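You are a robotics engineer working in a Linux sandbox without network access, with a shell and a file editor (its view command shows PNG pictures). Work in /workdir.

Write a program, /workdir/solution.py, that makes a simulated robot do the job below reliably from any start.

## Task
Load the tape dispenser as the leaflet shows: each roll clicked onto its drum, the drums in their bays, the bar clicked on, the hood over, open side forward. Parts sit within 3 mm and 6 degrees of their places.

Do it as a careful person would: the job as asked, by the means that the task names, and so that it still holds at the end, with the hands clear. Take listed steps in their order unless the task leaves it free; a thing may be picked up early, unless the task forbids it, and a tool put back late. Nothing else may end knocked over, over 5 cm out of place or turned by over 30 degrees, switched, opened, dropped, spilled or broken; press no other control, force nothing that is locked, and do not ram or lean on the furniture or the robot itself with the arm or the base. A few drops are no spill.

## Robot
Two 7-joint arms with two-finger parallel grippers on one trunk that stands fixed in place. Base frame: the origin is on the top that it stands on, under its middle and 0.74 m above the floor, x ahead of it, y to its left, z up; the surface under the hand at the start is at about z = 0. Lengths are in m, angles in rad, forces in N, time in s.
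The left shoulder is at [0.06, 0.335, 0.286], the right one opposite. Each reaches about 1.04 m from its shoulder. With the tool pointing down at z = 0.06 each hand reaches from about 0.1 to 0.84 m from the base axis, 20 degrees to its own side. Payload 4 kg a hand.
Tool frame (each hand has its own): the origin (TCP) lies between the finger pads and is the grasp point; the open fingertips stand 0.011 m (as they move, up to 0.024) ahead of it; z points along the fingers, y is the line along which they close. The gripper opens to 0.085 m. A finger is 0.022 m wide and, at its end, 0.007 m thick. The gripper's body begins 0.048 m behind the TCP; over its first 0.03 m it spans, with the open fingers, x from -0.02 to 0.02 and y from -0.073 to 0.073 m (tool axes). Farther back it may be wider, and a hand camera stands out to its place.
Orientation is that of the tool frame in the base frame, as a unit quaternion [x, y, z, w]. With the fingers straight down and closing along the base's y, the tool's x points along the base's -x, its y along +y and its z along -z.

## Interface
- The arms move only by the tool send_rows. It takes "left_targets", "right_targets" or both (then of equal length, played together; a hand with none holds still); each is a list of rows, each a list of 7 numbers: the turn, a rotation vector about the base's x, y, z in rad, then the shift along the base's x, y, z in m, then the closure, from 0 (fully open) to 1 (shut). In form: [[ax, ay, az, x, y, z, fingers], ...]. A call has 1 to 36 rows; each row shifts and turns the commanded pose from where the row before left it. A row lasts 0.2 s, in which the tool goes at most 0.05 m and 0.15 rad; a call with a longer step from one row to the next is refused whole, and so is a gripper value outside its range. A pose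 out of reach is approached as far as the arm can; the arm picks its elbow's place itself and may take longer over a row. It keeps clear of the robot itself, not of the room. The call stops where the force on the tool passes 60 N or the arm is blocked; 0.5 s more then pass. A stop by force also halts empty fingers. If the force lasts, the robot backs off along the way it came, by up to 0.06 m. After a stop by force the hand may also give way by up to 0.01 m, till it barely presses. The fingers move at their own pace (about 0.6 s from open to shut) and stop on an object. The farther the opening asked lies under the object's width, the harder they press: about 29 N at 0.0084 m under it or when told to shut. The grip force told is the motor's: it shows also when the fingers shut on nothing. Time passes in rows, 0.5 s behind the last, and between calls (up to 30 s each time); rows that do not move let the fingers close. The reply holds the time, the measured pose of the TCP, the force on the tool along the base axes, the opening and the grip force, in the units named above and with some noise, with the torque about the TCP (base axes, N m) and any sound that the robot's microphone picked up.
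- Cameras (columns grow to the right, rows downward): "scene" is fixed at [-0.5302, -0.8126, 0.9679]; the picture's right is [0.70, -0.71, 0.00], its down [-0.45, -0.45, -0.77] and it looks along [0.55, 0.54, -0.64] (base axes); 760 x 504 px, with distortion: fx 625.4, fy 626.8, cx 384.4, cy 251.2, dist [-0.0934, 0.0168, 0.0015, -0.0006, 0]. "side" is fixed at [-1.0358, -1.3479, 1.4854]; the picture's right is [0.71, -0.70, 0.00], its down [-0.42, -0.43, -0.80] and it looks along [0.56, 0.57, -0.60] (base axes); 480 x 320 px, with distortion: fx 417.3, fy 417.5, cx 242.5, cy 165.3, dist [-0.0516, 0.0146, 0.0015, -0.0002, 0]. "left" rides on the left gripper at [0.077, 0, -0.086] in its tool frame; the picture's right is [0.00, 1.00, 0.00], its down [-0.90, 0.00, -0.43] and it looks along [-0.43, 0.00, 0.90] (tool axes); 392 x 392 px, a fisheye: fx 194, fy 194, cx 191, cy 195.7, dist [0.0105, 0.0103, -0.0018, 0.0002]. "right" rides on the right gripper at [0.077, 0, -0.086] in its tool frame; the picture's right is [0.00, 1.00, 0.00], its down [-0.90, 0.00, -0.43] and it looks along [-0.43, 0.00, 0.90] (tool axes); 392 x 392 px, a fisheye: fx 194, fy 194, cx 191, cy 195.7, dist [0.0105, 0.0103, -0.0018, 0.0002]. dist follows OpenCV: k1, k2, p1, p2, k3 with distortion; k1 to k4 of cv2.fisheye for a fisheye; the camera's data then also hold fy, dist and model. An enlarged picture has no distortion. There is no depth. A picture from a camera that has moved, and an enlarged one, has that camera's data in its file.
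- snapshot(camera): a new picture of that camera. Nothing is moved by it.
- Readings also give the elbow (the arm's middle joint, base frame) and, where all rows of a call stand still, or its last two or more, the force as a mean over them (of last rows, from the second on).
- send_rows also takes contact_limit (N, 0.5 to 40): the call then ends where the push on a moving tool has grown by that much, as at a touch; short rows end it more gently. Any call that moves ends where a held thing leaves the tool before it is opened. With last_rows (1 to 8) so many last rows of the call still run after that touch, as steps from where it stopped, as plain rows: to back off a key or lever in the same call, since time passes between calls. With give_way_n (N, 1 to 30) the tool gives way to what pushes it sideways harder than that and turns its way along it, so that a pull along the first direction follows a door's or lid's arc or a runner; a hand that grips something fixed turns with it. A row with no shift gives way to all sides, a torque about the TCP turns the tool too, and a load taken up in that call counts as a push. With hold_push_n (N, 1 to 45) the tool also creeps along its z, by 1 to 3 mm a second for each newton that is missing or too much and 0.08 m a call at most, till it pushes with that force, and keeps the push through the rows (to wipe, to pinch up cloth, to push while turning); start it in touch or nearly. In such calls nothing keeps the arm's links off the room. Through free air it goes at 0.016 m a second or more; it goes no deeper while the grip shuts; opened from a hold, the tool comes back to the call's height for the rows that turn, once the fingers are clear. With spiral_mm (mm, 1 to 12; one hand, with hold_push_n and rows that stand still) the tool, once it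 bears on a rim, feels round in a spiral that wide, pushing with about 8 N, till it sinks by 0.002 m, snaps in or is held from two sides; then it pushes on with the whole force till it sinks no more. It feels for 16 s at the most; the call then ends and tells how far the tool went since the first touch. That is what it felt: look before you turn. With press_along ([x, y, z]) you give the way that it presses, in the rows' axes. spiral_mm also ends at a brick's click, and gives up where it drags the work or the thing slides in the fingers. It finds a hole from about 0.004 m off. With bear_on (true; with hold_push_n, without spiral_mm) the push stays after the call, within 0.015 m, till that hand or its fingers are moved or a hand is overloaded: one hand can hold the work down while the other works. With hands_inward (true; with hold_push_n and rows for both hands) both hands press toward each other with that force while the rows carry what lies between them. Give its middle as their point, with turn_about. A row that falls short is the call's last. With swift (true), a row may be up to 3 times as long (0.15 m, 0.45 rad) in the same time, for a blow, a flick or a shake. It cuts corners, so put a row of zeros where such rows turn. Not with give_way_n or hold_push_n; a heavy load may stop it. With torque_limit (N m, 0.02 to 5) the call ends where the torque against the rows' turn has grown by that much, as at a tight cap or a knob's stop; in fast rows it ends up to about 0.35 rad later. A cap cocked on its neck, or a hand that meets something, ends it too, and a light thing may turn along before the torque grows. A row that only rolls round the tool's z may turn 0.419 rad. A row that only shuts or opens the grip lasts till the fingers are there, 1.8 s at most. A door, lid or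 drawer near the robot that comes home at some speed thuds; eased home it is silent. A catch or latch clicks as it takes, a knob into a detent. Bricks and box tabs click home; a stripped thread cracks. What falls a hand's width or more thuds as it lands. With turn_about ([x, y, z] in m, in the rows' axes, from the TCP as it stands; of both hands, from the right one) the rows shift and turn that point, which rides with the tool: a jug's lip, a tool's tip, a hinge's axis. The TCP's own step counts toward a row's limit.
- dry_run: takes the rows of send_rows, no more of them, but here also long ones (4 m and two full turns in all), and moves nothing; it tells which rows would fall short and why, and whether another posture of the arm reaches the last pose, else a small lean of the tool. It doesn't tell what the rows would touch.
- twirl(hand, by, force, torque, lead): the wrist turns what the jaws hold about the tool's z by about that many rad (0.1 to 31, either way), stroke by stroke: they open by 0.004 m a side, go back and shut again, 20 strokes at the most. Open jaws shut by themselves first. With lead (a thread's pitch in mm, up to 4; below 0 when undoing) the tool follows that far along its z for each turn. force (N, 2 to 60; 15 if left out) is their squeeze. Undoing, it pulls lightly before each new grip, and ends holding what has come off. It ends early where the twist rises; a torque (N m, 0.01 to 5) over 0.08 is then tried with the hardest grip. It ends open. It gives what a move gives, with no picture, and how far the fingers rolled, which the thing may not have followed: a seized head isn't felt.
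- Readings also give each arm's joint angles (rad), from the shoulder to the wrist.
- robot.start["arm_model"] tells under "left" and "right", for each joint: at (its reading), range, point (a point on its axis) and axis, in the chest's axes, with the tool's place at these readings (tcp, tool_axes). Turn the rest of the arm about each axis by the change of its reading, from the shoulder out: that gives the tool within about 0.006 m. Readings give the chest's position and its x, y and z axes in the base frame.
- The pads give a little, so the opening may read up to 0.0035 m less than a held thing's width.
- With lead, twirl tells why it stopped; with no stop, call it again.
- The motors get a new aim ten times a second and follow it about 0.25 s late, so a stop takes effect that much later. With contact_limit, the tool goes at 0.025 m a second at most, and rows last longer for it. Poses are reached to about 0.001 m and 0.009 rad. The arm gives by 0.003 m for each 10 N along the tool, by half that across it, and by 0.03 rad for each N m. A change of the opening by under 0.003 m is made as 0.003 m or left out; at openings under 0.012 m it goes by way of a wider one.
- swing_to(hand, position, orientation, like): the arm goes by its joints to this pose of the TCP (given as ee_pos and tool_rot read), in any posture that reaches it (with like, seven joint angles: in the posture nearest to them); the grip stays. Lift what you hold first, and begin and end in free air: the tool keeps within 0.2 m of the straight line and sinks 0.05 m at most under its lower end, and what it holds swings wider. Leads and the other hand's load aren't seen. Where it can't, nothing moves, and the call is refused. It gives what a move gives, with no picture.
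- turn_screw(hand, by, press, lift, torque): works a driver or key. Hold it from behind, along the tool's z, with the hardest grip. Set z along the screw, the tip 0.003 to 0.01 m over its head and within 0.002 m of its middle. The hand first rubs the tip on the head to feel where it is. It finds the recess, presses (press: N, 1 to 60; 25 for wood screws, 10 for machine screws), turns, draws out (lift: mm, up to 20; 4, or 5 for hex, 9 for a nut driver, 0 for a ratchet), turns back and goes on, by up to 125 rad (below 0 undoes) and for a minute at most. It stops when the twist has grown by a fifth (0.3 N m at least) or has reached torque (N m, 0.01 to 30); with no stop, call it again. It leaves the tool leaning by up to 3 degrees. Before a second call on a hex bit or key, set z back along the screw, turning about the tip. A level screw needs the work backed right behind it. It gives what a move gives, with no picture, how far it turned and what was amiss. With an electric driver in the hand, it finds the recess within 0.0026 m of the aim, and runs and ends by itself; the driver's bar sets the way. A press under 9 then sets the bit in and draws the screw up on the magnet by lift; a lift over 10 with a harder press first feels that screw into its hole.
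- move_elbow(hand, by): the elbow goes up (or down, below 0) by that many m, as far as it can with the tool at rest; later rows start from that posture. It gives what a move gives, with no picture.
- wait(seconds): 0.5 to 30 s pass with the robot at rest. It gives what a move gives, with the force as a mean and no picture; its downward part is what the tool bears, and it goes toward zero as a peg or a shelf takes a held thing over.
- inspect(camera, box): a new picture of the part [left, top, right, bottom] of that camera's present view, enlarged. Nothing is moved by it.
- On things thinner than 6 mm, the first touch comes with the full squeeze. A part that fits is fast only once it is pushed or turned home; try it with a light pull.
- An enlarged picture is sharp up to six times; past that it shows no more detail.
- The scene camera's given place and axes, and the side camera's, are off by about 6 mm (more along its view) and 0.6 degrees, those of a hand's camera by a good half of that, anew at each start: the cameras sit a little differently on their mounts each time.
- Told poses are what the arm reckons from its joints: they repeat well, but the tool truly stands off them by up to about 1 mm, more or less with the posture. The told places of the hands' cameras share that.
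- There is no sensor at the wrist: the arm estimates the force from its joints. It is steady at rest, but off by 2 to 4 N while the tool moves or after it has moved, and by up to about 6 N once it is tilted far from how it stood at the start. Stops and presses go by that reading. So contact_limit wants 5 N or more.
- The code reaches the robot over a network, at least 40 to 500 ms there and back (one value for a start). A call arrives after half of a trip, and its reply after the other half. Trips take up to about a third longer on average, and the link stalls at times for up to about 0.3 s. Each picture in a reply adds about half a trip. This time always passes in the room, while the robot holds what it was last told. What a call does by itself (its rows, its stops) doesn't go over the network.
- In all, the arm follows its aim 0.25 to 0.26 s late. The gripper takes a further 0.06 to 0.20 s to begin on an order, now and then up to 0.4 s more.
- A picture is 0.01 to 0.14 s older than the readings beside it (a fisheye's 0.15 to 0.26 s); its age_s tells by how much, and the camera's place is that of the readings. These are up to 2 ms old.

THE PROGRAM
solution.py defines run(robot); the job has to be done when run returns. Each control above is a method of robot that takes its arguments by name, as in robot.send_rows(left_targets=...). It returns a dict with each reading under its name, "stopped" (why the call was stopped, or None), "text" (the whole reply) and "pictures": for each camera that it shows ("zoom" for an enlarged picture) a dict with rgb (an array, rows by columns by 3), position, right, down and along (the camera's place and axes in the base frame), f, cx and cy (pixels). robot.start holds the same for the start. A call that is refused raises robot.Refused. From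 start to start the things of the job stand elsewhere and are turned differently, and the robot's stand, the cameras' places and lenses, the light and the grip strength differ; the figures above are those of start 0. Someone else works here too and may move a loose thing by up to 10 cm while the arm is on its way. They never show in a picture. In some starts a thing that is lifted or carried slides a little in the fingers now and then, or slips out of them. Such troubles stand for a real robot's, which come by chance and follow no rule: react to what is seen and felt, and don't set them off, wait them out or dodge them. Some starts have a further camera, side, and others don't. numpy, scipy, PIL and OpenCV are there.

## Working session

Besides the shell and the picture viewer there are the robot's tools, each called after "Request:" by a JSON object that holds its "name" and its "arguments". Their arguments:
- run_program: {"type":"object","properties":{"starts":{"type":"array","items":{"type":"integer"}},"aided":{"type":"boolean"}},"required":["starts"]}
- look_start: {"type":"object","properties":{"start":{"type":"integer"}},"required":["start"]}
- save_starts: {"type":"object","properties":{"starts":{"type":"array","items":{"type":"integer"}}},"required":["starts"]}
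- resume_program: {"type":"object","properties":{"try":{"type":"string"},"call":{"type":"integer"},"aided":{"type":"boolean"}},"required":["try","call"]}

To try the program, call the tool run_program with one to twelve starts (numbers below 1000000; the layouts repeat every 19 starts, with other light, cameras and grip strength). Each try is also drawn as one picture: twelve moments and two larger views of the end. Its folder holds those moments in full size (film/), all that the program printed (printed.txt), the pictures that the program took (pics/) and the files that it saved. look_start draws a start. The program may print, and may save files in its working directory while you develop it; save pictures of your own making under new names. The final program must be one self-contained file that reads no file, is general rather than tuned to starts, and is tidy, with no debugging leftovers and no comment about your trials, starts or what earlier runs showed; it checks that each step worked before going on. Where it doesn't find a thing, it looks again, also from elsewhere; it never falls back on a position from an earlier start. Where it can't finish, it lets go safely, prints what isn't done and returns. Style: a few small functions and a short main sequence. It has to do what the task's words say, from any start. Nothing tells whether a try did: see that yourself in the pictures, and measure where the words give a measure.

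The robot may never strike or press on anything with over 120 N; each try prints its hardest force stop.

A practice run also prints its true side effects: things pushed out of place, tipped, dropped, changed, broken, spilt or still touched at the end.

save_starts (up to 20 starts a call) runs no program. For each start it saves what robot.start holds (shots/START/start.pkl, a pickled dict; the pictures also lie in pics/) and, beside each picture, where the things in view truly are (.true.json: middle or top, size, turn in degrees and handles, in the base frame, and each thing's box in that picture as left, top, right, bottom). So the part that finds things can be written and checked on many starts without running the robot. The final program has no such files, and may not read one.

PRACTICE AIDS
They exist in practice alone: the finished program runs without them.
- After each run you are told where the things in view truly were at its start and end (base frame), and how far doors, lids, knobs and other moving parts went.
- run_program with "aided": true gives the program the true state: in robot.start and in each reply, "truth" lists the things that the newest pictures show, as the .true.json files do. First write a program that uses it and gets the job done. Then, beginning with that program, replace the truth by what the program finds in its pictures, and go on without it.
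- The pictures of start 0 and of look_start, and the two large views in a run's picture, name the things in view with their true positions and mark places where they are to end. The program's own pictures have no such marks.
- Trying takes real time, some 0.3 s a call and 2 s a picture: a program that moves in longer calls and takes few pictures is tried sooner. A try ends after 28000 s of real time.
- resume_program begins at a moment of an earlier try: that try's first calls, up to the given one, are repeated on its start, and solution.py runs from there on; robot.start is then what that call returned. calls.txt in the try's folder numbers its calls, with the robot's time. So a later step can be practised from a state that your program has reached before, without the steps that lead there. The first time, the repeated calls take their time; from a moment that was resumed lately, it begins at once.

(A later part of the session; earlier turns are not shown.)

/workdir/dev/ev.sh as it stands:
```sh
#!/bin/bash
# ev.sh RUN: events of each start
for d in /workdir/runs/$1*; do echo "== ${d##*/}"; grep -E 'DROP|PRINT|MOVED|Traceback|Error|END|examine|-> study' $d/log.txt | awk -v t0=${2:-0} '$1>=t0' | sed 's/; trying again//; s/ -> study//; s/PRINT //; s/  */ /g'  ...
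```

```bash
cd /workdir; cat runs/049_start76/printed.txt | head -50; dev/ev.sh 049_start76 | tail -40; cat src/h_job.py
```

```text
786 the bar didn't click, and is to be turned over; beginning the step anew
786 no way to carry the bar to its place; trying again
786 no way to carry the bar to its place; trying again
786 no way to carry the bar to its place; trying again
EXC RuntimeError('too many troubles')
troubles 15
== 049_start76

 785.6 the bar didn't click, and is to be turned over; beginning the step anew T
 785.6 no way to carry the bar to its place T
 785.6 no way to carry the bar to its place T
 785.6 no way to carry the bar to its place T
 785.6 no way to carry the bar to its place T
 785.6 no way to carry the bar to its place T
 785.6 no way to carry the bar to its place T
 785.6 no way to carry the bar to its place T
 785.6 no way to carry the bar to its place T
 785.6 no way to carry the bar to its place T
 785.6 no way to carry the bar to its place T
 785.6 no way to carry the bar to its place T
 785.6 no way to carry the bar to its place
 785.6 the bar wouldn't go into its place; beginning the step anew T
 785.6 no way to carry the bar to its place
 785.6 Traceback (most recent call last):
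Traceback (most recent call last):
RuntimeError: too many troubles
 785.6 END cpu 39.910779615 rss 153
# ---------------------------------------------------------------- picking and placing

LIFT = 0.13
REGRASP_COST = 5.0
PICK_WAYS = (0.05 * Z, LIFT * Z)
NUDGES = np.array([(0, 0, 0), (1, 0, 0), (-1, 0, 0), (0, 1, 0), (0, -1, 0), (2, 0.7, 0), (-2, -0.7, 0),
                   (-0.7, 2, 0), (0.7, -2, 0)]) * MM


def grasp_costs(hand, thing):
    """For each grasp, the cost of taking the thing from where it lies, and the posture over it."""
    tools = thing.pose @ np.array([grasp.tool for grasp in thing.grasps])
    usable = (tools[:, 2, 2] < -0.3) & (np.abs(tools[:, 2, 1]) < 0.2)
    cost, joints = np.full(len(tools), np.inf), np.zeros((len(tools), 7))
    room = Room(hand, [thing], other_arm=False)
    for opening in {grasp.opening for grasp in thing.grasps}:
        some = usable & [grasp.opening == opening for grasp in thing.grasps]
        if some.any():
            cost[some], joints[some] = room.rate(tools[some], hand_balls(opening), PICK_WAYS)
    return cost + [grasp.cost + 1.3 * thing.slips * grasp.within for grasp in thing.grasps], joints


def off_diagonal(drum, tools):
    """0 where the fingers close midway between a drum's spokes, 1 where they close along a spoke."""
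    closing = tools[..., :3, 1] @ drum.pose[:3, :3]
    return (closing[..., 0] ** 2 - closing[..., 1] ** 2) ** 2


def goal_costs(hand, thing, grasps, goal):
    """Costs and postures, by grasp and by pose of the goal, of bringing the thing there."""
    tools = (goal.base.pose @ np.array(goal.poses))[None] @ np.array([grasp.tool for grasp in grasps])[:, None]
    cost, joints = np.full(tools.shape[:2], np.inf), np.zeros((*tools.shape[:2], 7))
    room, ways = Room(hand, [thing], other_arm=False), (goal.stages[0] / 2 * Z, goal.stages[0] * Z)
    least = -4 * MM if len(grasps) == 1 else -1 * MM
    for opening in {grasp.opening for grasp in grasps}:
        some = (tools[..., 2, 2] < -0.3) & np.array([[grasp.opening == opening] for grasp in grasps])
        if some.any():
            cost[some], joints[some] = room.rate(tools[some], hand_balls(opening - 4 * MM), ways, least)
    return cost + 10 * thing.soft * off_diagonal(goal.base, tools), joints


def direct_costs(bench, thing, goal):
    return {hand: goal_costs(hand, thing, thing.grasps, goal)[0].min(1) for hand in bench.hands}


def detour_cost(hand, direct):
    """The cost of going on to the goal with a new grasp, of the other hand or of the same."""
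    return min(REGRASP_COST + direct[hand.other].min(), 2 * REGRASP_COST + direct[hand].min())


def onward_costs(bench, thing, goal):
    """By hand and grasp, the cost of going on to the goal, if there is one."""
    if goal is None:
        return dict.fromkeys(bench.hands, 0)
    direct = direct_costs(bench, thing, goal)
    return {hand: np.minimum(direct[hand], detour_cost(hand, direct)) for hand in bench.hands}


def best_pick(bench, thing, onward):
    """The cheapest way to take the thing: its cost, the hand, the grasp and the posture over it."""
    choices = []
    for hand in bench.hands:
        cost, joints = grasp_costs(hand, thing)
        cost += onward[hand]
        choices.append((cost.min(), hand, thing.grasps[cost.argmin()], joints[cost.argmin()]))
    return min(choices, key=lambda choice: choice[0])


def cost_if(bench, moved, pose, thing, goal):
    """What it would cost to take a thing to its goal, if it or another lay somewhere else."""
    real, moved.pose = moved.pose, pose
    cost = best_pick(bench, thing, onward_costs(bench, thing, goal))[0]
    moved.pose = real
    return cost


def close_in(bench, hand, thing, grasp, way, distances):
    """Comes to a grasp from one side, looking at the thing at each distance, and shuts the fingers."""
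    for distance in distances:
        expected = thing.pose
        hand.reach(frame(distance * way) @ thing.pose @ grasp.tool, speed=0.015)
        seen = locate(bench, hand, thing, KNOWN * (2, 2, 2, 2, 2, 3), LOOSE, TUMBLED)
        if not seen or apart(expected, thing.pose)[0] > 3 * MM + 0.1 * distance:
            thing.sure = False
            raise Trouble(f"the {thing.name} isn't where it was")
    hand.reach(frame(0.016 * way) @ thing.pose @ grasp.tool)
    hand.reach(thing.pose @ grasp.tool, speed=0.004, contact_limit=7)
    hand.take_hold(thing, grasp)


def pick(bench, thing, goal):
    """Takes a thing up; or, if it is hemmed in, the part that is in the way."""
    cost, hand, grasp, joints = best_pick(bench, thing, onward_costs(bench, thing, goal))
    if cost == np.inf:
        for other in bench.things.values():
            if goal and other.grasps and other.sure and other not in (thing, goal.base):
                if cost_if(bench, other, None, thing, goal) < np.inf:
                    return pick(bench, other, None)
        thing.sure = False
        raise Trouble(f"no way to carry the {thing.name} to its place")
    hand.set_opening(grasp.opening)
    travel(hand, joints)
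    close_in(bench, hand, thing, grasp, Z, (LIFT, 0.04))
    bench.sounds = ""
    hand.reach(raised(hand.pose, 0.02), speed=0.005)
    hand.reach(raised(hand.pose, LIFT - 0.02), speed=0.015)


def meeting_poses(giver):
    """Tool poses in which a hand holds its load out to the other."""
    toward = np.sign(giver.other.chain.points[0, 1])
    poses = []
    for x, y, z in itertools.product((0.27, 0.38, 0.5), (-0.16, 0, 0.16), (0.24, 0.36)):
        for bearing, slope in itertools.product((40, 80), (0, 45, 80)):
            pointing = carry(spin(toward * bearing * DEG) @ spin(slope * DEG, Y), X)
            poses += [axes_frame(unit(np.cross(Z, pointing)), pointing, (x, y, z)) @ roll for roll in QUARTERS]
    return np.array(poses)


def receiving_costs(taker, thing, pose, giver_balls):
    """For each grasp, the cost of taking the thing from the other hand, and the posture before it."""
    room = Room(taker, [thing], other_arm=False, extra=giver_balls)
    tools = pose @ np.array([grasp.tool for grasp in thing.grasps])
    cost, joints = np.full(len(tools), np.inf), np.zeros((len(tools), 7))
    for opening in {grasp.opening for grasp in thing.grasps}:
        some = np.array([grasp.opening == opening and grasp.in_air for grasp in thing.grasps])
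        if some.any():
            cost[some], joints[some] = room.rate(tools[some], hand_balls(opening), (-0.045 * Z, -0.09 * Z),
                                                 least=8 * MM, in_tool=True, upright=0.1)
    return cost + [grasp.cost for grasp in thing.grasps], joints


def meeting_posture(giver, onward):
    """The posture in which a hand's load is best taken over by the other hand."""
    tools, plans = meeting_poses(giver), []
    room = Room(giver, other_arm=False)
    cost, joints = room.rate(tools, giver.carried(), (-0.07 * Z,), least=0.03, in_tool=True, upright=0.1)
    for k in np.argsort(cost + RANDOM.uniform(0, 0.7, len(cost))):
        if cost[k] == np.inf or len(plans) > 24 and min(plan[0] for plan in plans) < np.inf:
            break
        posture = giver.chain.solve(tools[k:k + 1], joints[k])[0]
        body = giver.chain.balls(posture, hand_balls(giver.opening))[0]
        taking = receiving_costs(giver.other, giver.load, tools[k] @ giver.grip, body)[0]
        plans.append((cost[k] + (taking + onward).min(), posture[0]))
    total, posture = min(plans, key=lambda plan: plan[0], default=(np.inf, None))
    if total == np.inf:
        raise Trouble(f"no way to pass the {giver.load.name} from hand to hand")
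    return posture


def hand_over(bench, giver, goal):
    thing, taker = giver.load, giver.other
    onward = onward_costs(bench, thing, goal)[taker]
    posture = meeting_posture(giver, onward)
    travel(giver, posture)
    locate_load(bench, giver)
    cost, joints = receiving_costs(taker, thing, thing.pose, giver.body())
    k = np.argmin(cost + onward)
    grasp, meeting = thing.grasps[k], giver.pose
    try:
        if cost[k] + onward[k] == np.inf:
            raise Trouble(f"the {thing.name} is held out badly")
        taker.set_opening(grasp.opening)
        if not follow(taker, joints[k]):
            travel(taker, joints[k])
            if not follow(giver, posture):
                raise Trouble("the hands can't meet")
        close_in(bench, taker, thing, grasp, -(thing.pose @ grasp.tool)[:3, 2], (0.09, 0.035))
    except Trouble:
        giver.shunned.append(meeting)
        if np.linalg.norm(taker.pose[:3, 3] - thing.centre) < 0.1:
            taker.move(taker.pose @ frame(-0.07 * Z), speed=0.012)
        raise
    giver.let_go(giver.width + 0.02)
    giver.reach(giver.pose @ frame(-0.07 * Z), speed=0.012)


def held_grasp(hand):
    tool = inverse(hand.grip)
    nearest = min(hand.load.grasps, key=lambda g: abs(g.width - hand.width) + np.linalg.norm((g.tool - tool)[:3, 3]))
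    return nearest._replace(tool=tool)


def sink(hand, target, slack):
    """Goes down till something is touched; tells whether the tool came within slack of the target."""
    for limit in (6, 8):
        hand.move(raised(target, -1 * MM), speed=0.0025, contact_limit=limit)
        hand.check_load()
        if hand.pose[2, 3] - target[2, 3] < slack:
            return True
    return False


def take_aim(bench, hand, goal, place, first):
    """Looks at the load and at its base, and lines them up; gives the tool's pose for the place."""
    if not locate_load(bench, hand) and first:
        raise Trouble(f"the {hand.load.name} can't be made out in the hand")
    if not locate_base(bench, hand, goal.base) and first:
        goal.base.sure = False
        raise Trouble(f"the {goal.base.name} isn't where it was")
    target = goal.base.pose @ place @ inverse(hand.grip)
    for _ in range(3):
        off = carry(target @ hand.grip, hand.load.probes) - carry(hand.load.pose, hand.load.probes)
        if np.abs(off[:, :2]).max() > 0.45 * MM:
            hand.move(raised(target, -off[:, 2].mean()), speed=0.005)
    return target


def lower(bench, hand, goal, place):
    """Lowers the load stage by stage. Where it catches on an edge, it is tried a little to the side."""
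    stages, nudges = list(goal.stages[1:]), list(NUDGES)
    hand.reach(raised(goal.base.pose @ place @ inverse(hand.grip), goal.stages[0]))
    while stages:
        target = take_aim(bench, hand, goal, frame(nudges[0]) @ place, stages[0] == goal.stages[1])
        height = hand.pose[2, 3]
        if sink(hand, raised(target, stages[0]), goal.slack):
            stages.pop(0)
            continue
        hand.move(raised(hand.pose, min(height - hand.pose[2, 3], 0.014)), speed=0.005)
        nudges.pop(0)
        if not nudges:
            hand.shunned.append(hand.pose)
            raise Trouble(f"the {hand.load.name} catches on something")


def back_off(hand, grasp):
    hand.let_go(grasp.opening - 4 * MM)
    hand.reach(raised(hand.pose, 0.03), speed=0.006)
    hand.reach(raised(hand.pose, 0.065))


def put(bench, hand, goal):
    """Sets the load in its place, lets go, and looks where it has come to lie."""
    thing, grasp = hand.load, held_grasp(hand)
    cost, joints = goal_costs(hand, thing, [grasp], goal)
    k = np.argmin(cost[0])
    travel(hand, joints[0, k])
    lower(bench, hand, goal, goal.poses[k])
    if grasp.within:
        sink(hand, raised(hand.pose, 10 * MM - 2 * thing.middle[2]), 4 * MM)
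    thing.sure = False
    back_off(hand, grasp)
    thing.pose = goal.base.pose @ goal.poses[k]
    falls = (9 * MM - 2 * thing.middle[2], -2 * MM) if thing.soft else (0,)
    thing.sure = locate(bench, hand, thing, KNOWN * (1, 1, 2, 4, 4, 4), LOOSE, TUMBLED, TUMBLED, heights=falls)


def free_places(bench, thing, rest):
    """Some poses on the table, in the leaflet's frame, and how much room the thing has in each."""
    spots = lattice(np.arange(-0.5, 0.51, 0.04), np.arange(-0.5, -0.17, 0.04), 0)
    places = np.array([frame(spot) @ turn @ rest for spot in spots for turn in yaws(45)])
    taken = [carry(t.pose, t.shape.skin) for t in bench.things.values() if t.pose is not None and t is not thing]
    taken += [hand.chain.column[:, :3] for hand in bench.hands] + [MAST[:1, :3]]
    outlines = carry(bench.things["leaflet"].pose @ places, thing.probes[::3])
    room = cKDTree(np.vstack(taken)[:, :2]).query(outlines[..., :2], distance_upper_bound=0.1)[0].min(1).clip(0, 0.1)
    best = np.argsort(-room * RANDOM.uniform(0.3, 1, len(room)))[:300]
    return places[best], room[best]


def set_down(bench, hand, goal=None):
    """Lays the load on a free part of the table, from where it can be taken on to the goal.

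    Tells whether there is such a place.
    """
    thing, grasp, leaflet = hand.load, held_grasp(hand), bench.things["leaflet"]
    rest = thing.rests[0][0] @ max(thing.twins, key=lambda twin: (thing.pose @ twin)[2, 2])
    if goal is None and (rest @ grasp.tool)[2, 2] > -0.3:
        rest = thing.shape.on_table(spin(np.pi, X) @ hand.grip)
    places, room = free_places(bench, thing, rest)
    cost, joints = (values[0] for values in goal_costs(hand, thing, [grasp], Goal(leaflet, places, (LIFT,), 0)))
    cost += 8 * np.exp(-room / 0.03) + 3 * apart(leaflet.pose @ places, thing.pose)[0]
    tried = [k for k in np.argsort(cost + RANDOM.uniform(0, 2, len(cost)))[:16] if cost[k] < np.inf]
    if not tried:
        return False
    k = min(tried, key=lambda k: cost[k] + 2 * (cost_if(bench, thing, leaflet.pose @ places[k], thing, goal)))
    travel(hand, joints[k])
    locate_load(bench, hand)
    target = leaflet.pose @ places[k] @ inverse(hand.grip)
    hand.reach(raised(target, 0.06))
    sink(hand, raised(target, -4 * MM), 7 * MM)
    back_off(hand, grasp)
    thing.sure = locate(bench, hand, thing, LYING, TUMBLED)
    return True


def rise(bench):
    """Takes both hands up out of the things."""
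    for hand in bench.hands:
        lowest = carry(hand.pose, hand.carried()[:, :3])[:, 2].min()
        if lowest < bench.floor:
            hand.move(raised(hand.pose, bench.floor + 0.01 - lowest), speed=0.012)


def offsets(thing, goal):
    """How far the thing is from the nearest pose of the goal: sideways, upward, and in angle."""
    places = goal.base.pose @ np.array(goal.poses)
    shift, angle = thing.centre - carry(places, thing.middle), apart(places, thing.pose)[1]
    k = np.argmin(np.linalg.norm(shift, axis=1) + 0.03 * angle)
    if len(goal.poses) > 8:
        angle[k] = np.arccos(np.clip(places[k, :3, 2] @ thing.pose[:3, 2], -1, 1))
    return np.linalg.norm(shift[k, :2]), shift[k, 2], angle[k]


def is_at(thing, goal, side=3 * MM, height=2.8 * MM, angle=5 * DEG):
    return thing.sure and bool(np.all(np.abs(offsets(thing, goal)) < (side, height, angle)))


def pass_on(bench, hand, goal, stuck):
    """Puts the load in its place, or takes it anew where that is the better way."""
    thing = hand.load
    cost = goal_costs(hand, thing, [held_grasp(hand)], goal)[0].min()
    needs_turning = thing.kind == "drum" or thing.kind == "bar" and hand.grip[2, 2] > -0.3
    if cost < detour_cost(hand, direct_costs(bench, thing, goal)) + 1 and not stuck:
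        put(bench, hand, goal)
    elif needs_turning or not set_down(bench, hand, goal):
        hand_over(bench, hand, goal)


def bring(bench, thing, goal, done):
    """Works on a thing till it is in its place, whatever it takes: finding, picking, passing, putting."""
    setbacks = 0
    for _ in range(24):
        holder = next((hand for hand in bench.hands if hand.load), None)
        try:
            if holder and holder.load is not thing:
                set_down(bench, holder)
            elif not goal.base.sure:
                find(bench, goal.base)
                if goal.base.pose[2, 2] < 0.97:
                    raise Missing(f"the {goal.base.name} has fallen over")
            elif holder:
                pass_on(bench, holder, goal, setbacks % 4 == 3)
            elif not thing.sure:
                find(bench, thing)
            elif not done():
                pick(bench, thing, goal)
            else:
                return
            setbacks += setbacks % 4 == 3
        except Missing:
            raise
        except Trouble as trouble:
            print(f"{trouble}; trying again")
            setbacks += 1
            rise(bench)
    raise Trouble(f"the {thing.name} wouldn't go into its place")


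def touch(bench, thing, base, place, presses):
    """Sets the fingertips on a thing; gives the hand, and how far over its place the thing was felt."""
    tools, choices = base.pose @ place @ np.array([grasp.tool for grasp in presses]), []
    for hand in bench.hands:
        room = Room(hand, [thing, base], other_arm=False)
        cost, joints = room.rate(tools, hand_balls(presses[0].opening), PICK_WAYS)
        cost += [grasp.cost for grasp in presses] + 0.3 * thing.soft * off_diagonal(base, tools)
        choices.append((cost.min(), hand, presses[cost.argmin()], joints[cost.argmin()]))
    cost, hand, grasp, joints = min(choices, key=lambda choice: choice[0])
    if cost == np.inf:
        raise Trouble(f"no way to press on the {thing.name}")
    hand.set_opening(grasp.opening)
    travel(hand, joints)
    hand.reach(raised(hand.pose, -0.05))
    if not locate_base(bench, hand, base):
        base.sure = thing.sure = False
        raise Trouble(f"the {base.name} isn't where it was")
    target = base.pose @ place @ grasp.tool
    hand.reach(raised(target, 0.045))
    sink(hand, raised(target, -6 * MM), 10 * MM)
    return hand, hand.pose[2, 3] - target[2, 3]


def press(bench, thing, base, place, presses):
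    """Presses a thing home on its base; tells whether it clicked."""
    hand, _ = touch(bench, thing, base, place, presses)
    for force in (24, 34, 42):
        if "snap" not in bench.sounds:
            hand.send([np.zeros(6)] * 5, hold_push_n=force, press_along=[0, 0, -1])
    hand.reach(raised(hand.pose, 0.09))
    return "snap" in bench.sounds


def insist(bench, step, *arguments):
    """Does a step, and does it again if it goes wrong."""
    for tries_left in range(3, -1, -1):
        try:
            return step(bench, *arguments)
        except Trouble as trouble:
            if not tries_left:
                raise
            print(f"{trouble}; beginning the step anew")
            clear_hands(bench)


def clear_hands(bench):
    rise(bench)
    for hand in bench.hands:
        for _ in range(3):
            try:
                if hand.load:
                    set_down(bench, hand)
            except Trouble as trouble:
                print(trouble)
            rise(bench)


# ---------------------------------------------------------------- the job

def hole_goal(board, x):
    places = [frame((x * MM, 0, HOLE_FLOOR * MM)) @ turn for turn in yaws(15)]
    return Goal(board, places, (0.11, 0.018, 0), 3 * MM)


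def stand_in_board(bench, drum, width):
    """Sees to it that the drum stands in a hole of the board where it can be worked on."""
    board = bench.things["board"]
    for thing in (board, drum):
        if not thing.sure:
            find(bench, thing)
    others = [t.centre for t in bench.things.values() if t.grasps and t is not drum and t.pose is not None
              and not t.soft]
    choices = []
    for x in HOLES_X:
        goal = hole_goal(board, x)
        tools = board.pose @ goal.poses[0] @ np.array([grasp.tool for grasp in rim_presses(width)])
        if min(np.linalg.norm((centre - tools[:, :3, 3].mean(0))[:2]) for centre in others) > 0.075:
            cost = min(Room(hand, [drum], False).rate(tools, hand_balls(0.074), PICK_WAYS)[0].min()
                       for hand in bench.hands)
            choices.append((min(cost, 50) - 4 * is_at(drum, goal, 5 * MM, 6 * MM, 6 * DEG), x))
    if not choices:
        raise Trouble("no hole of the board is free")
    goal = hole_goal(board, min(choices)[1])
    bring(bench, drum, goal, lambda: is_at(drum, goal, 5 * MM, 6 * MM, 6 * DEG))


def load_drum(bench, colour):
    """Clicks the roll onto its drum, which from then on count as one thing."""
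    width = ROLL_WIDTH[colour]
    drum, roll, loaded = map(bench.things.get, (f"{colour} drum", f"{width} mm roll", f"loaded {colour} drum"))
    stand_in_board(bench, drum, width)
    places = [frame((ROLL_SEAT + width - 8) * MM * Z) @ turn @ twin for turn in yaws(15) for twin in roll.twins]
    goal = Goal(drum, places, (0.1, 0.016, 0), 4 * MM)
    bring(bench, roll, goal, lambda: is_at(roll, goal, 8 * MM, width * MM, 13 * DEG))
    if not press(bench, roll, drum, np.eye(4), rim_presses(width)):
        drum.sure = roll.sure = bench.things["board"].sure = False
        raise Trouble(f"the {roll.name} didn't click")
    loaded.pose, loaded.sure = drum.pose, True
    for part in (drum, roll):
        part.pose, part.sure = None, False


def fill_bay(bench, colour):
    half = (ROLL_SEAT + ROLL_WIDTH[colour] / 2) * MM
    seat = frame((BAY_X[colour] * MM - half, AXLE_Y * MM, AXLE_Z * MM), np.pi / 2 * Y)
    goal = Goal(bench.things["dispenser"], [seat @ turn for turn in yaws(10)], (0.11, 0.026, 0), 2.5 * MM)
    loaded = bench.things[f"loaded {colour} drum"]
    if loaded.pose is None:
        load_drum(bench, colour)
    bring(bench, loaded, goal, lambda: is_at(loaded, goal))


def fit_bar(bench):
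    """Clicks the bar on. Its faces look alike, but it clicks only the right way up."""
    bar, seat = bench.things["bar"], frame((0, POST_Y * MM, (POST_Z + 6) * MM))
    goal = Goal(bench.things["dispenser"], [seat @ turn for turn in QUARTERS[::2]], (0.085, 0.02, 0), 6 * MM)
    bring(bench, bar, goal, lambda: is_at(bar, goal, height=6 * MM))
    if not press(bench, bar, goal.base, raised(seat, 6 * MM), bar_presses()):
        bar.pose, bar.sure = bar.pose @ bar.twins[1], False
        raise Trouble("the bar didn't click, and is to be turned over")
    goal.base.shape.join(bar.shape, seat)
    bar.pose, bar.sure = None, False


def feels_seated(bench, hood):
    """Feels for the top of the knob, as pictures of the clear hood can't tell whether it stands on a lug."""
    hand, height = touch(bench, hood, hood, np.eye(4), knob_presses())
    hood.pose = raised(hood.pose, height)
    hand.reach(raised(hand.pose, 0.09))
    return carry(hood.pose, KNOB_TOP * MM * Z)[2] < (PLATE_Z + KNOB_TOP + 2) * MM


def fit_hood(bench):
    hood, seat = bench.things["hood"], frame((0, AXLE_Y * MM, PLATE_Z * MM))
    goal = Goal(bench.things["dispenser"], [seat], (0.12, 0.078, 0.014, -0.005), 7.5 * MM)
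    bring(bench, hood, goal, lambda: is_at(hood, goal, 5 * MM, 9 * MM, 6 * DEG) and feels_seated(bench, hood))


def run(robot):
    bench = Bench(robot)
    steps = {"finding the dispenser": (get_bearings,), "finding the parts": (survey,),
             **{f"the {colour} drum with its roll": (fill_bay, colour) for colour in ROLL_WIDTH},
             "the bar": (fit_bar,), "the hood": (fit_hood,)}
    for name in list(steps):
        try:
            insist(bench, *steps[name])
        except Trouble as trouble:
            print(f"Giving up: {trouble}. Not done: {', '.join(steps)}.")
            break
        del steps[name]
    clear_hands(bench)
```

```bash
cd /workdir; cat src/f_hand.py; cat src/e_things.py
```

```text
# ---------------------------------------------------------------- moving

class Hand:
    """One arm: its readings, its moves and what it holds."""

    def __init__(self, bench, side):
        self.bench, self.side = bench, side
        self.chain = Chain(bench.robot.start, side)
        self.eye = inverse(self.pose) @ camera_pose(bench.robot.start["pictures"][side])
        self.asked = self.opening
        self.load, self.grip, self.width, self.felt = None, None, 0, None
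        self.shunned = []

    def reading(self, name):
        return self.bench.state[f"{self.side}_{name}"]

    @property
    def pose(self):
        return frame(self.reading("ee_pos"), Rotation.from_quat(self.reading("tool_rot")).as_rotvec())

    @property
    def joints(self):
        return np.array(self.reading("joint angles"))

    @property
    def opening(self):
        return float(np.clip(self.reading("gripper_width"), 0, OPEN))

    @property
    def squeeze(self):
        return self.reading("finger_force")

    @property
    def other(self):
        return next(hand for hand in self.bench.hands if hand is not self)

    def carried(self):
        """The hand and its load as balls in the tool's frame."""
        if not self.load:
            return hand_balls(self.opening)
        points = carry(self.grip, self.load.probes)
        return np.vstack([hand_balls(self.opening), np.c_[points, np.full(len(points), 4 * MM)]])

    def body(self):
        return self.chain.balls(self.joints, hand_balls(self.opening))[0]

    def send(self, steps, **limits):
        rows = [[*map(float, step), 1 - self.asked / OPEN] for step in steps]
        return self.bench.call("send_rows", **{f"{self.side}_targets": rows}, **limits)

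    def set_opening(self, opening):
        if abs(opening - self.asked) > 1e-4:
            self.asked = opening
            self.send([np.zeros(6)])

    def move(self, pose, speed=0.025, **limits):
        """Goes straight to the pose; tells whether the move was stopped."""
        way = np.r_[turn_between(self.pose, pose), pose[:3, 3] - self.pose[:3, 3]]
        count = min(36, int(max(np.linalg.norm(way[:3]) / 0.1, np.linalg.norm(way[3:]) / speed)) + 1)
        return bool(self.send([way / count] * count, **limits)["stopped"])

    def reach(self, pose, **limits):
        """A straight move that has to arrive."""
        for _ in range(3):
            self.move(pose, **limits)
            self.check_load()
            distance, angle = apart(self.pose, pose)
            if distance < 3 * MM and angle < 2 * DEG:
                return
        self.shunned.append(pose)
        raise Trouble(f"the {self.side} hand was held up")

    def swing(self, joints, halvings=2):
        """Goes by the joints, in legs that are short enough to follow the planned way."""
        for goal in np.linspace(self.joints, joints, int(np.abs(joints - self.joints).max() / 1.3) + 2)[1:]:
            pose = self.chain.forward(goal)[0][0]
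            try:
                self.bench.call("swing_to", hand=self.side, position=pose[:3, 3].tolist(), like=goal.tolist(),
                                orientation=Rotation.from_matrix(pose[:3, :3]).as_quat().tolist())
            except Refusal:
                if halvings:
                    self.swing((self.joints + goal) / 2, halvings - 1)
                    self.swing(goal, halvings - 1)
            self.check_load()
            if apart(self.pose, pose)[0] > 0.015:
                raise Trouble(f"the {self.side} arm didn't get through")

    def shut_gently(self, opening):
        """Finds the lightest grip that holds: more than about 2 N would flatten a ring."""
        for attempt in range(12):
            self.set_opening(opening + 5 * MM)
            self.asked = opening
            self.send([np.zeros(6)] * 4)
            if 0.55 < self.squeeze < 2 + 0.2 * attempt or opening < 6 * MM:
                return
            if self.squeeze < 2:
                opening -= FINGER_STEP
            else:
                opening = max(opening + FINGER_STEP, self.opening - 0.4 * MM)

    def take_hold(self, thing, grasp):
        if grasp.within:
            self.set_opening(grasp.width)
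        elif thing.soft:
            self.shut_gently(grasp.width)
        else:
            self.set_opening(0)
        if not -6.5 * MM < self.opening - grasp.width < 3.5 * MM or self.squeeze < 0.5 and not grasp.within:
            self.set_opening(grasp.opening)
            thing.sure = False
            raise Trouble(f"the fingers missed the {thing.name}")
        self.load, self.grip, self.width, self.felt = thing, inverse(self.pose) @ thing.pose, self.opening, thing.pose

    def let_go(self, opening):
        self.load = None
        self.set_opening(opening)

    def track_load(self, squeeze_before):
        """Keeps up with the load's pose, and with the place where it was last felt."""
        self.load.pose = self.pose @ self.grip
        if max(squeeze_before, self.squeeze) > 0.5:
            self.felt = self.load.pose

    def check_load(self, unseen=False):
        if self.load and (self.opening < self.width / 2 or unseen and self.squeeze < 0.5):
            thing, self.load = self.load, None
            thing.pose, thing.sure, thing.slips = self.felt, False, thing.slips + 1
            raise Trouble(f"the {thing.name} slipped out")


class Room:
    """What one arm has to keep clear of: with the other arm as it stands, or else folded away."""

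    def __init__(self, hand, without=(), other_arm=True, extra=MAST[:0]):
        self.hand, things = hand, hand.bench.things
        skins = [carry(t.pose, t.shape.skin) for t in things.values()
                 if t.pose is not None and t is not hand.load and t not in without]
        self.things = cKDTree(np.vstack(skins + [-Z]))
        other = hand.other
        self.balls = np.vstack([MAST, extra, other.chain.column, other.body() if other_arm else other.chain.folded])
        self.body = cKDTree(self.balls[:, :3])
        self.wall = hand.bench.wall()

    def gaps(self, joints, carried):
        """For each posture the least gap to anything but the table, and the height of its lowest point."""
        balls = self.hand.chain.balls(joints, carried)
        centres, radii = balls[..., :3], balls[..., 3]
        distance, nearest = self.body.query(centres, k=3, distance_upper_bound=0.2)
        gap = (distance - self.balls[nearest.clip(0, len(self.balls) - 1), 3]).min(-1)
        gap = np.minimum(gap, self.things.query(centres, distance_upper_bound=0.12, eps=0.02)[0])
        gap = np.minimum(gap, centres @ self.wall[:3] + self.wall[3])
        own = np.concatenate([np.broadcast_to(self.hand.chain.column[::2], (len(balls), 5, 4)), balls[:, :5]], 1)
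        far = np.linalg.norm(centres[:, 14:, None] - own[:, None, :, :3], axis=-1) - own[:, None, :, 3]
        gap[:, 14:] = np.minimum(gap[:, 14:], far.min(-1))
        return (gap - radii).min(1).clip(None, 0.06), (centres[..., 2] - radii).min(1)

    def rate(self, tools, carried, ways=(), least=3 * MM, in_tool=False, upright=0.7):
        """Cost of each tool pose, come to from these offsets, and the posture at the farthest offset."""
        chain, hand = self.hand.chain, self.hand
        _, first, copies = np.unique(tools[:, :3].round(4) + 0.0, axis=0, return_index=True, return_inverse=True)
        tools = tools[first]
        joints, fine = chain.solve(tools)
        cost = np.where(fine, upright * (np.arccos(-tools[:, 2, 2].clip(-1, 1)) / (45 * DEG)) ** 2, np.inf)
        for pose in hand.shunned:
            distance, angle = apart(tools, pose)
            cost += 3 * np.exp(-(distance / 0.15) ** 2 - (angle / 0.5) ** 2)
        for way in (0 * Z, *ways):
            left = np.flatnonzero(cost < np.inf)
            if not len(left):
                break
            poses = tools[left]
            poses[:, :3, 3] += poses[:, :3, :3] @ way if in_tool else way
            reached, fine = chain.solve(poses, joints[left]) if way.any() else (joints[left], True)
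            gap, lowest = self.gaps(reached, carried)
            fine &= (np.abs(reached - joints[left]).max(1) < 0.9) & (gap > least) & (lowest > 0)
            crowding = 3 * np.exp(-gap.clip(0) / 0.006) + 0.8 * np.exp(-gap.clip(0) / 0.03)
            cost[left] += np.where(fine, (crowding + strain(reached)) / (1 + len(ways)) ** 0.5, np.inf)
            joints[left] = reached
        cost += 0.06 * np.abs(joints - hand.joints).max(1)
        return cost[copies.ravel()], joints[copies.ravel()]

    def route(self, goal):
        """Postures that lead to the goal through free air, high over the table."""
        start, carried = self.hand.joints, self.hand.carried()
        gap, lowest = self.gaps(np.array([start, goal]), carried)
        if gap[1] < -2 * MM or lowest[1] < 0.03:
            return None
        margin = np.minimum(0.022, np.minimum(0.7 * gap, gap - 2 * MM))
        floor = np.minimum(self.hand.bench.floor, lowest - 0.008)

        def free(joints):
            ends = np.abs(joints[:, None] - [start, goal]).max(-1) < 0.35
            gaps, heights = self.gaps(joints, carried)
            return (gaps > np.where(ends, margin, 0.022).min(1)) & (heights > floor.min())

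        def leg_free(a, b):
            return free(np.linspace(a, b, int(np.abs(b - a) @ (25, 25, 15, 20, 10, 10, 4)) + 2)).all()

        if leg_free(start, goal):
            return [goal]
        between = postures_between(self.hand.chain, start, goal)
        return shortest_way(np.vstack([start, goal, between[free(between)][:200]]), leg_free)


def postures_between(chain, start, goal, count=500):
    """Random postures about the way between two, with the arm more or less drawn in."""
    along, drawn_in, scatter = RANDOM.uniform((-0.1, 0, 0), (1.1, 1, 1.3), (count, 3)).T[..., None]
    joints = start + along * (goal - start)
    joints += drawn_in * (chain.facing(0, -0.1) - joints) * (0, 1, 1, 1, 1, 1, 0)
    joints += scatter * RANDOM.normal(size=(count, 7)) * (0.3, 0.2, 0.05, 0.25, 0.2, 0.3, 0.3)
    return joints.clip(chain.limits[:, 0] + 0.1, chain.limits[:, 1] - 0.1)


def shortest_way(postures, leg_free):
    """The postures that lead from the first to the second by free legs, if there are such."""
    lengths, checked = cdist(*[postures * (1, 1, 0.7, 0.8, 0.5, 0.5, 0.2)] * 2) + 0.15, set()
    for _ in range(600):
        before = dijkstra(lengths, indices=1, return_predecessors=True)[1]
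        path = [0]
        while path[-1] > 1 or len(path) == 1:
            path.append(before[path[-1]])
        if path[-1] < 0:
            break
        for a, b in zip(path, path[1:]):
            if (a, b) not in checked and not leg_free(postures[a], postures[b]):
                lengths[a, b] = lengths[b, a] = 0
                break
            checked.add((a, b))
        else:
            return postures[path[1:]]
    return None


def strain(joints):
    """A cost for postures that are stretched, twisted, behind the mast or near the ends of the joints."""
    size = np.abs(joints)
    excess = np.array([(joints[:, 0] - 1.85) / 0.25, (0.55 - size[:, 3]) / 0.25, (size[:, 3] - 2.3) / 0.2,
                       (size[:, 5] - 1.8) / 0.2, (size[:, 6] - 2.4) / 0.5])
    return (np.sum(excess.clip(0) ** 2, 0) + 2 * size[:, 2] ** 2 + 0.1 * size[:, 4] ** 2
            + 0.4 * np.exp(-(size[:, 5] / 0.25) ** 2))


def make_way(hand, postures):
    """Folds the other arm away if it is near these postures."""
    other = hand.other
    busy = hand.chain.balls(postures, hand.carried()).reshape(-1, 4)[::2]

    def gap(joints):
        balls = other.chain.balls(joints, other.carried())[:, ::2]
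        return np.array([(cdist(b[:, :3], busy[:, :3]) - b[:, 3:] - busy[:, 3]).min() for b in balls])

    if gap(other.joints)[0] > 0.09:
        return
    parks = np.vstack([other.chain.facing(np.arange(-2.1, 2.2, 0.3), lean, 1.65) for lean in (-0.1, -0.35, -0.55)])
    parks[:, 6] = other.joints[6].clip(-2.5, 2.5)
    cost = 3 * np.exp(-gap(parks) / 0.06) + 0.15 * np.abs(parks - other.joints).max(1)
    cost += 0.5 * (parks[:, 0] - 0.9).clip(0) + strain(parks)
    cost[Room(other).gaps(parks, other.carried())[0] < 0.03] = np.inf
    for k in np.argsort(cost)[:3]:
        if cost[k] == np.inf or follow(other, parks[k]):
            return


def follow(hand, goal):
    """Takes an arm to a posture while the other stays; tells whether there was a way."""
    legs = Room(hand).route(goal)
    for leg in [] if legs is None else legs:
        hand.swing(leg)
    return legs is not None


def travel(hand, goal):
    make_way(hand, np.linspace(hand.joints, goal, 5)[1:])
    try:
        if not follow(hand, goal):
            raise Trouble(f"no free way for the {hand.side} arm")
    except Trouble:
        hand.shunned.append(hand.chain.forward(goal)[0][0])
        raise


# ---------------------------------------------------------------- the things and how they are held

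class Grasp(namedtuple("Grasp", "tool width opening cost in_air")):
    """The tool's pose in a thing's frame, and how wide the fingers stand when they hold and when they come.

    in_air tells whether it will do for taking the thing from the other hand.
    """

    @property
    def within(self):
        return self.width > self.opening


# Poses in the frame of a base thing, the heights over them through which a load is lowered,
# and how far over such a height it may come to rest.
Goal = namedtuple("Goal", "base poses stages slack")


def yaws(step):
    return [spin(angle * DEG) for angle in range(0, 360, step)]


def pinches(point, into, closing, width, opening, tilts, copies, cost=0.0):
    """Grasps with the lowest corner of the pads at a point (mm), leaning by these degrees."""
    grasps = []
    for tilt, across in itertools.product(sorted({*tilts, *-np.array(tilts)}), (closing, -closing)):
        z = carry(spin(tilt * DEG, across), into)
        x = np.cross(across, z)
        lead = PAD_HALF * np.sign(tilt) * (x - np.cross(across, into) * max(0, 1 - abs(tilt) / 45))
        tool = axes_frame(across, z, np.array(point) * MM + lead - tip_reach(width * MM) * z)
        grasps += [Grasp(copy @ tool, width * MM, opening * MM, cost + 0.6 * (tilt / 45) ** 2, tilt == 0)
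                   for copy in copies]
    return grasps


def stub_grasps(width):
    half_turn = yaws(15)[:12]
    return (pinches((0, 0, ROLL_SEAT + width + 2), -Z, Y, 10, 28, (0, 15, 30, 45, 58), half_turn)
            + pinches((0, 0, 8), Z, Y, 10, 28, (0, 30), half_turn))


def face_grasps(width):
    copies = [quarter @ spin(turn * DEG) for quarter in QUARTERS for turn in (35, 45, 55)]
    return pinches((30, 0, ROLL_SEAT + width / 2), -X, Z, width, width + 14, (0,), copies)


def roll_grasps(width):
    """By the wall; or, if it is deep enough, on the backs of the fingers, which keeps the roll round."""
    flips = [np.eye(4), frame((0, 0, width * MM), np.pi * X)]
    turns = [turn @ flip for turn in yaws(15) for flip in flips]
    by_wall = pinches((0, 41.7, max(2, width - 26)), -Z, Y, 8.3, 17, (0, 15, 30, 45, 58), turns, 3)
    within = pinches((0, 0, width - 12), -Z, Y, 56, 46, (0, 15, 30), turns[:24]) if width > 15 else []
    return by_wall + [grasp._replace(in_air=False) for grasp in within]


def rim_presses(width):
    return pinches((0, 0, ROLL_SEAT + width), -Z, Y, 74, 74, (0, 15, 30, 45), yaws(15)[:12])


def bar_presses():
    """With the fingers side by side along the bar, or shut and across it."""
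    return (pinches((0, 0, 0), -Z, X, 4, 4, (0, 15, 30), [np.eye(4)])
            + pinches((0, 0, 0), -Z, Y, 0, 0, (0, 15, 30, 45), [np.eye(4)], 0.5))


def knob_presses():
    return pinches((0, 0, KNOB_TOP), -Z, Y, 0, 0, (0, 15, 30, 45), yaws(15)[:12])


def bar_grasps():
    flips = [np.eye(4), spin(np.pi, X)]
    tilts = (0, 15, 30, 45)
    flat = [pinches((x, 0, -3), -Z, Y, 16, 29, tilts, flips, abs(x) / 20) for x in (0, -25, 25, -45, 45)]
    on_edge = [pinches((x, 5, 0), Y, Z, 12, 29, tilts, flips, 1) for x in (-50, 50)]
    return sum(flat + on_edge, [])


class Thing:
    """A thing's model, the ways it can lie (tilt, turn and period in degrees), and where it is.

    Pinched is its shape in a hard grip. Its twins are the turns after which it looks the same.
    """

    def __init__(self, name, shape, rests, grasps=(), soft=False, pinched=None):
        self.name, self.kind, self.shape, self.grasps = name, name.split()[-1], shape, list(grasps)
        self.soft, self.pinched, self.sided = soft, pinched, name in ("dispenser", "hood")
        self.rests = [(shape.on_table(spin(tilt * DEG, X) @ spin(turn * DEG)), period * DEG)
                      for tilt, turn, period in rests]
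        self.middle = (shape.skin.min(0) + shape.skin.max(0)) / 2
        self.probes = shape.skin[thinned(shape.skin, np.ptp(shape.skin, axis=0).max() / 8)]
        self.twins = [np.eye(4)]
        if self.kind in ("roll", "bar"):
            self.twins.append(frame(2 * self.middle * Z, np.pi * X))
        self.pose, self.last_pose, self.sure = None, np.eye(4), False
        self.identified, self.clarity, self.slips = False, 1.0, 0

    @property
    def centre(self):
        return carry(self.pose, self.middle)


def make_things():
    knob = pinches((0, 0, 118), -Z, Y, 19, 36, (0, 15, 30, 45), yaws(15)[:12])
    things = [Thing("leaflet", leaflet_shape(), [(0, 0, 360)]),
              Thing("carton", carton_shape(), [(0, 0, 180)]),
              Thing("dispenser", dispenser_shape(), [(0, 0, 360)]),
              Thing("board", board_shape(), [(0, 0, 180)]),
              Thing("hood", hood_shape(), [(0, 0, 180)], knob),
              Thing("bar", bar_shape(), [(0, 0, 180), (90, 0, 180)], bar_grasps())]
    for colour, width in ROLL_WIDTH.items():
        fallen = [(tilt, 45, 360) for tilt in (19, 98, 148)]
        wheel = [(tilt, turn, 360) for tilt in (19, 90, 162) for turn in (0, 45)]
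        things += [Thing(f"{colour} drum", drum_shape(colour), [(0, 0, 90), (180, 0, 90), *fallen],
                         [grasp._replace(in_air=True) for grasp in stub_grasps(width)]),
                   Thing(f"{width} mm roll", roll_shape(width), [(0, 0, 1), (90, 0, 180)], roll_grasps(width),
                         soft=True),
                   Thing(f"loaded {colour} drum", loaded_shape(colour), [(0, 0, 90), (180, 0, 90), *wheel],
                         stub_grasps(width) + face_grasps(width), pinched=loaded_shape(colour, 0.1))]
    return {thing.name: thing for thing in things}
```

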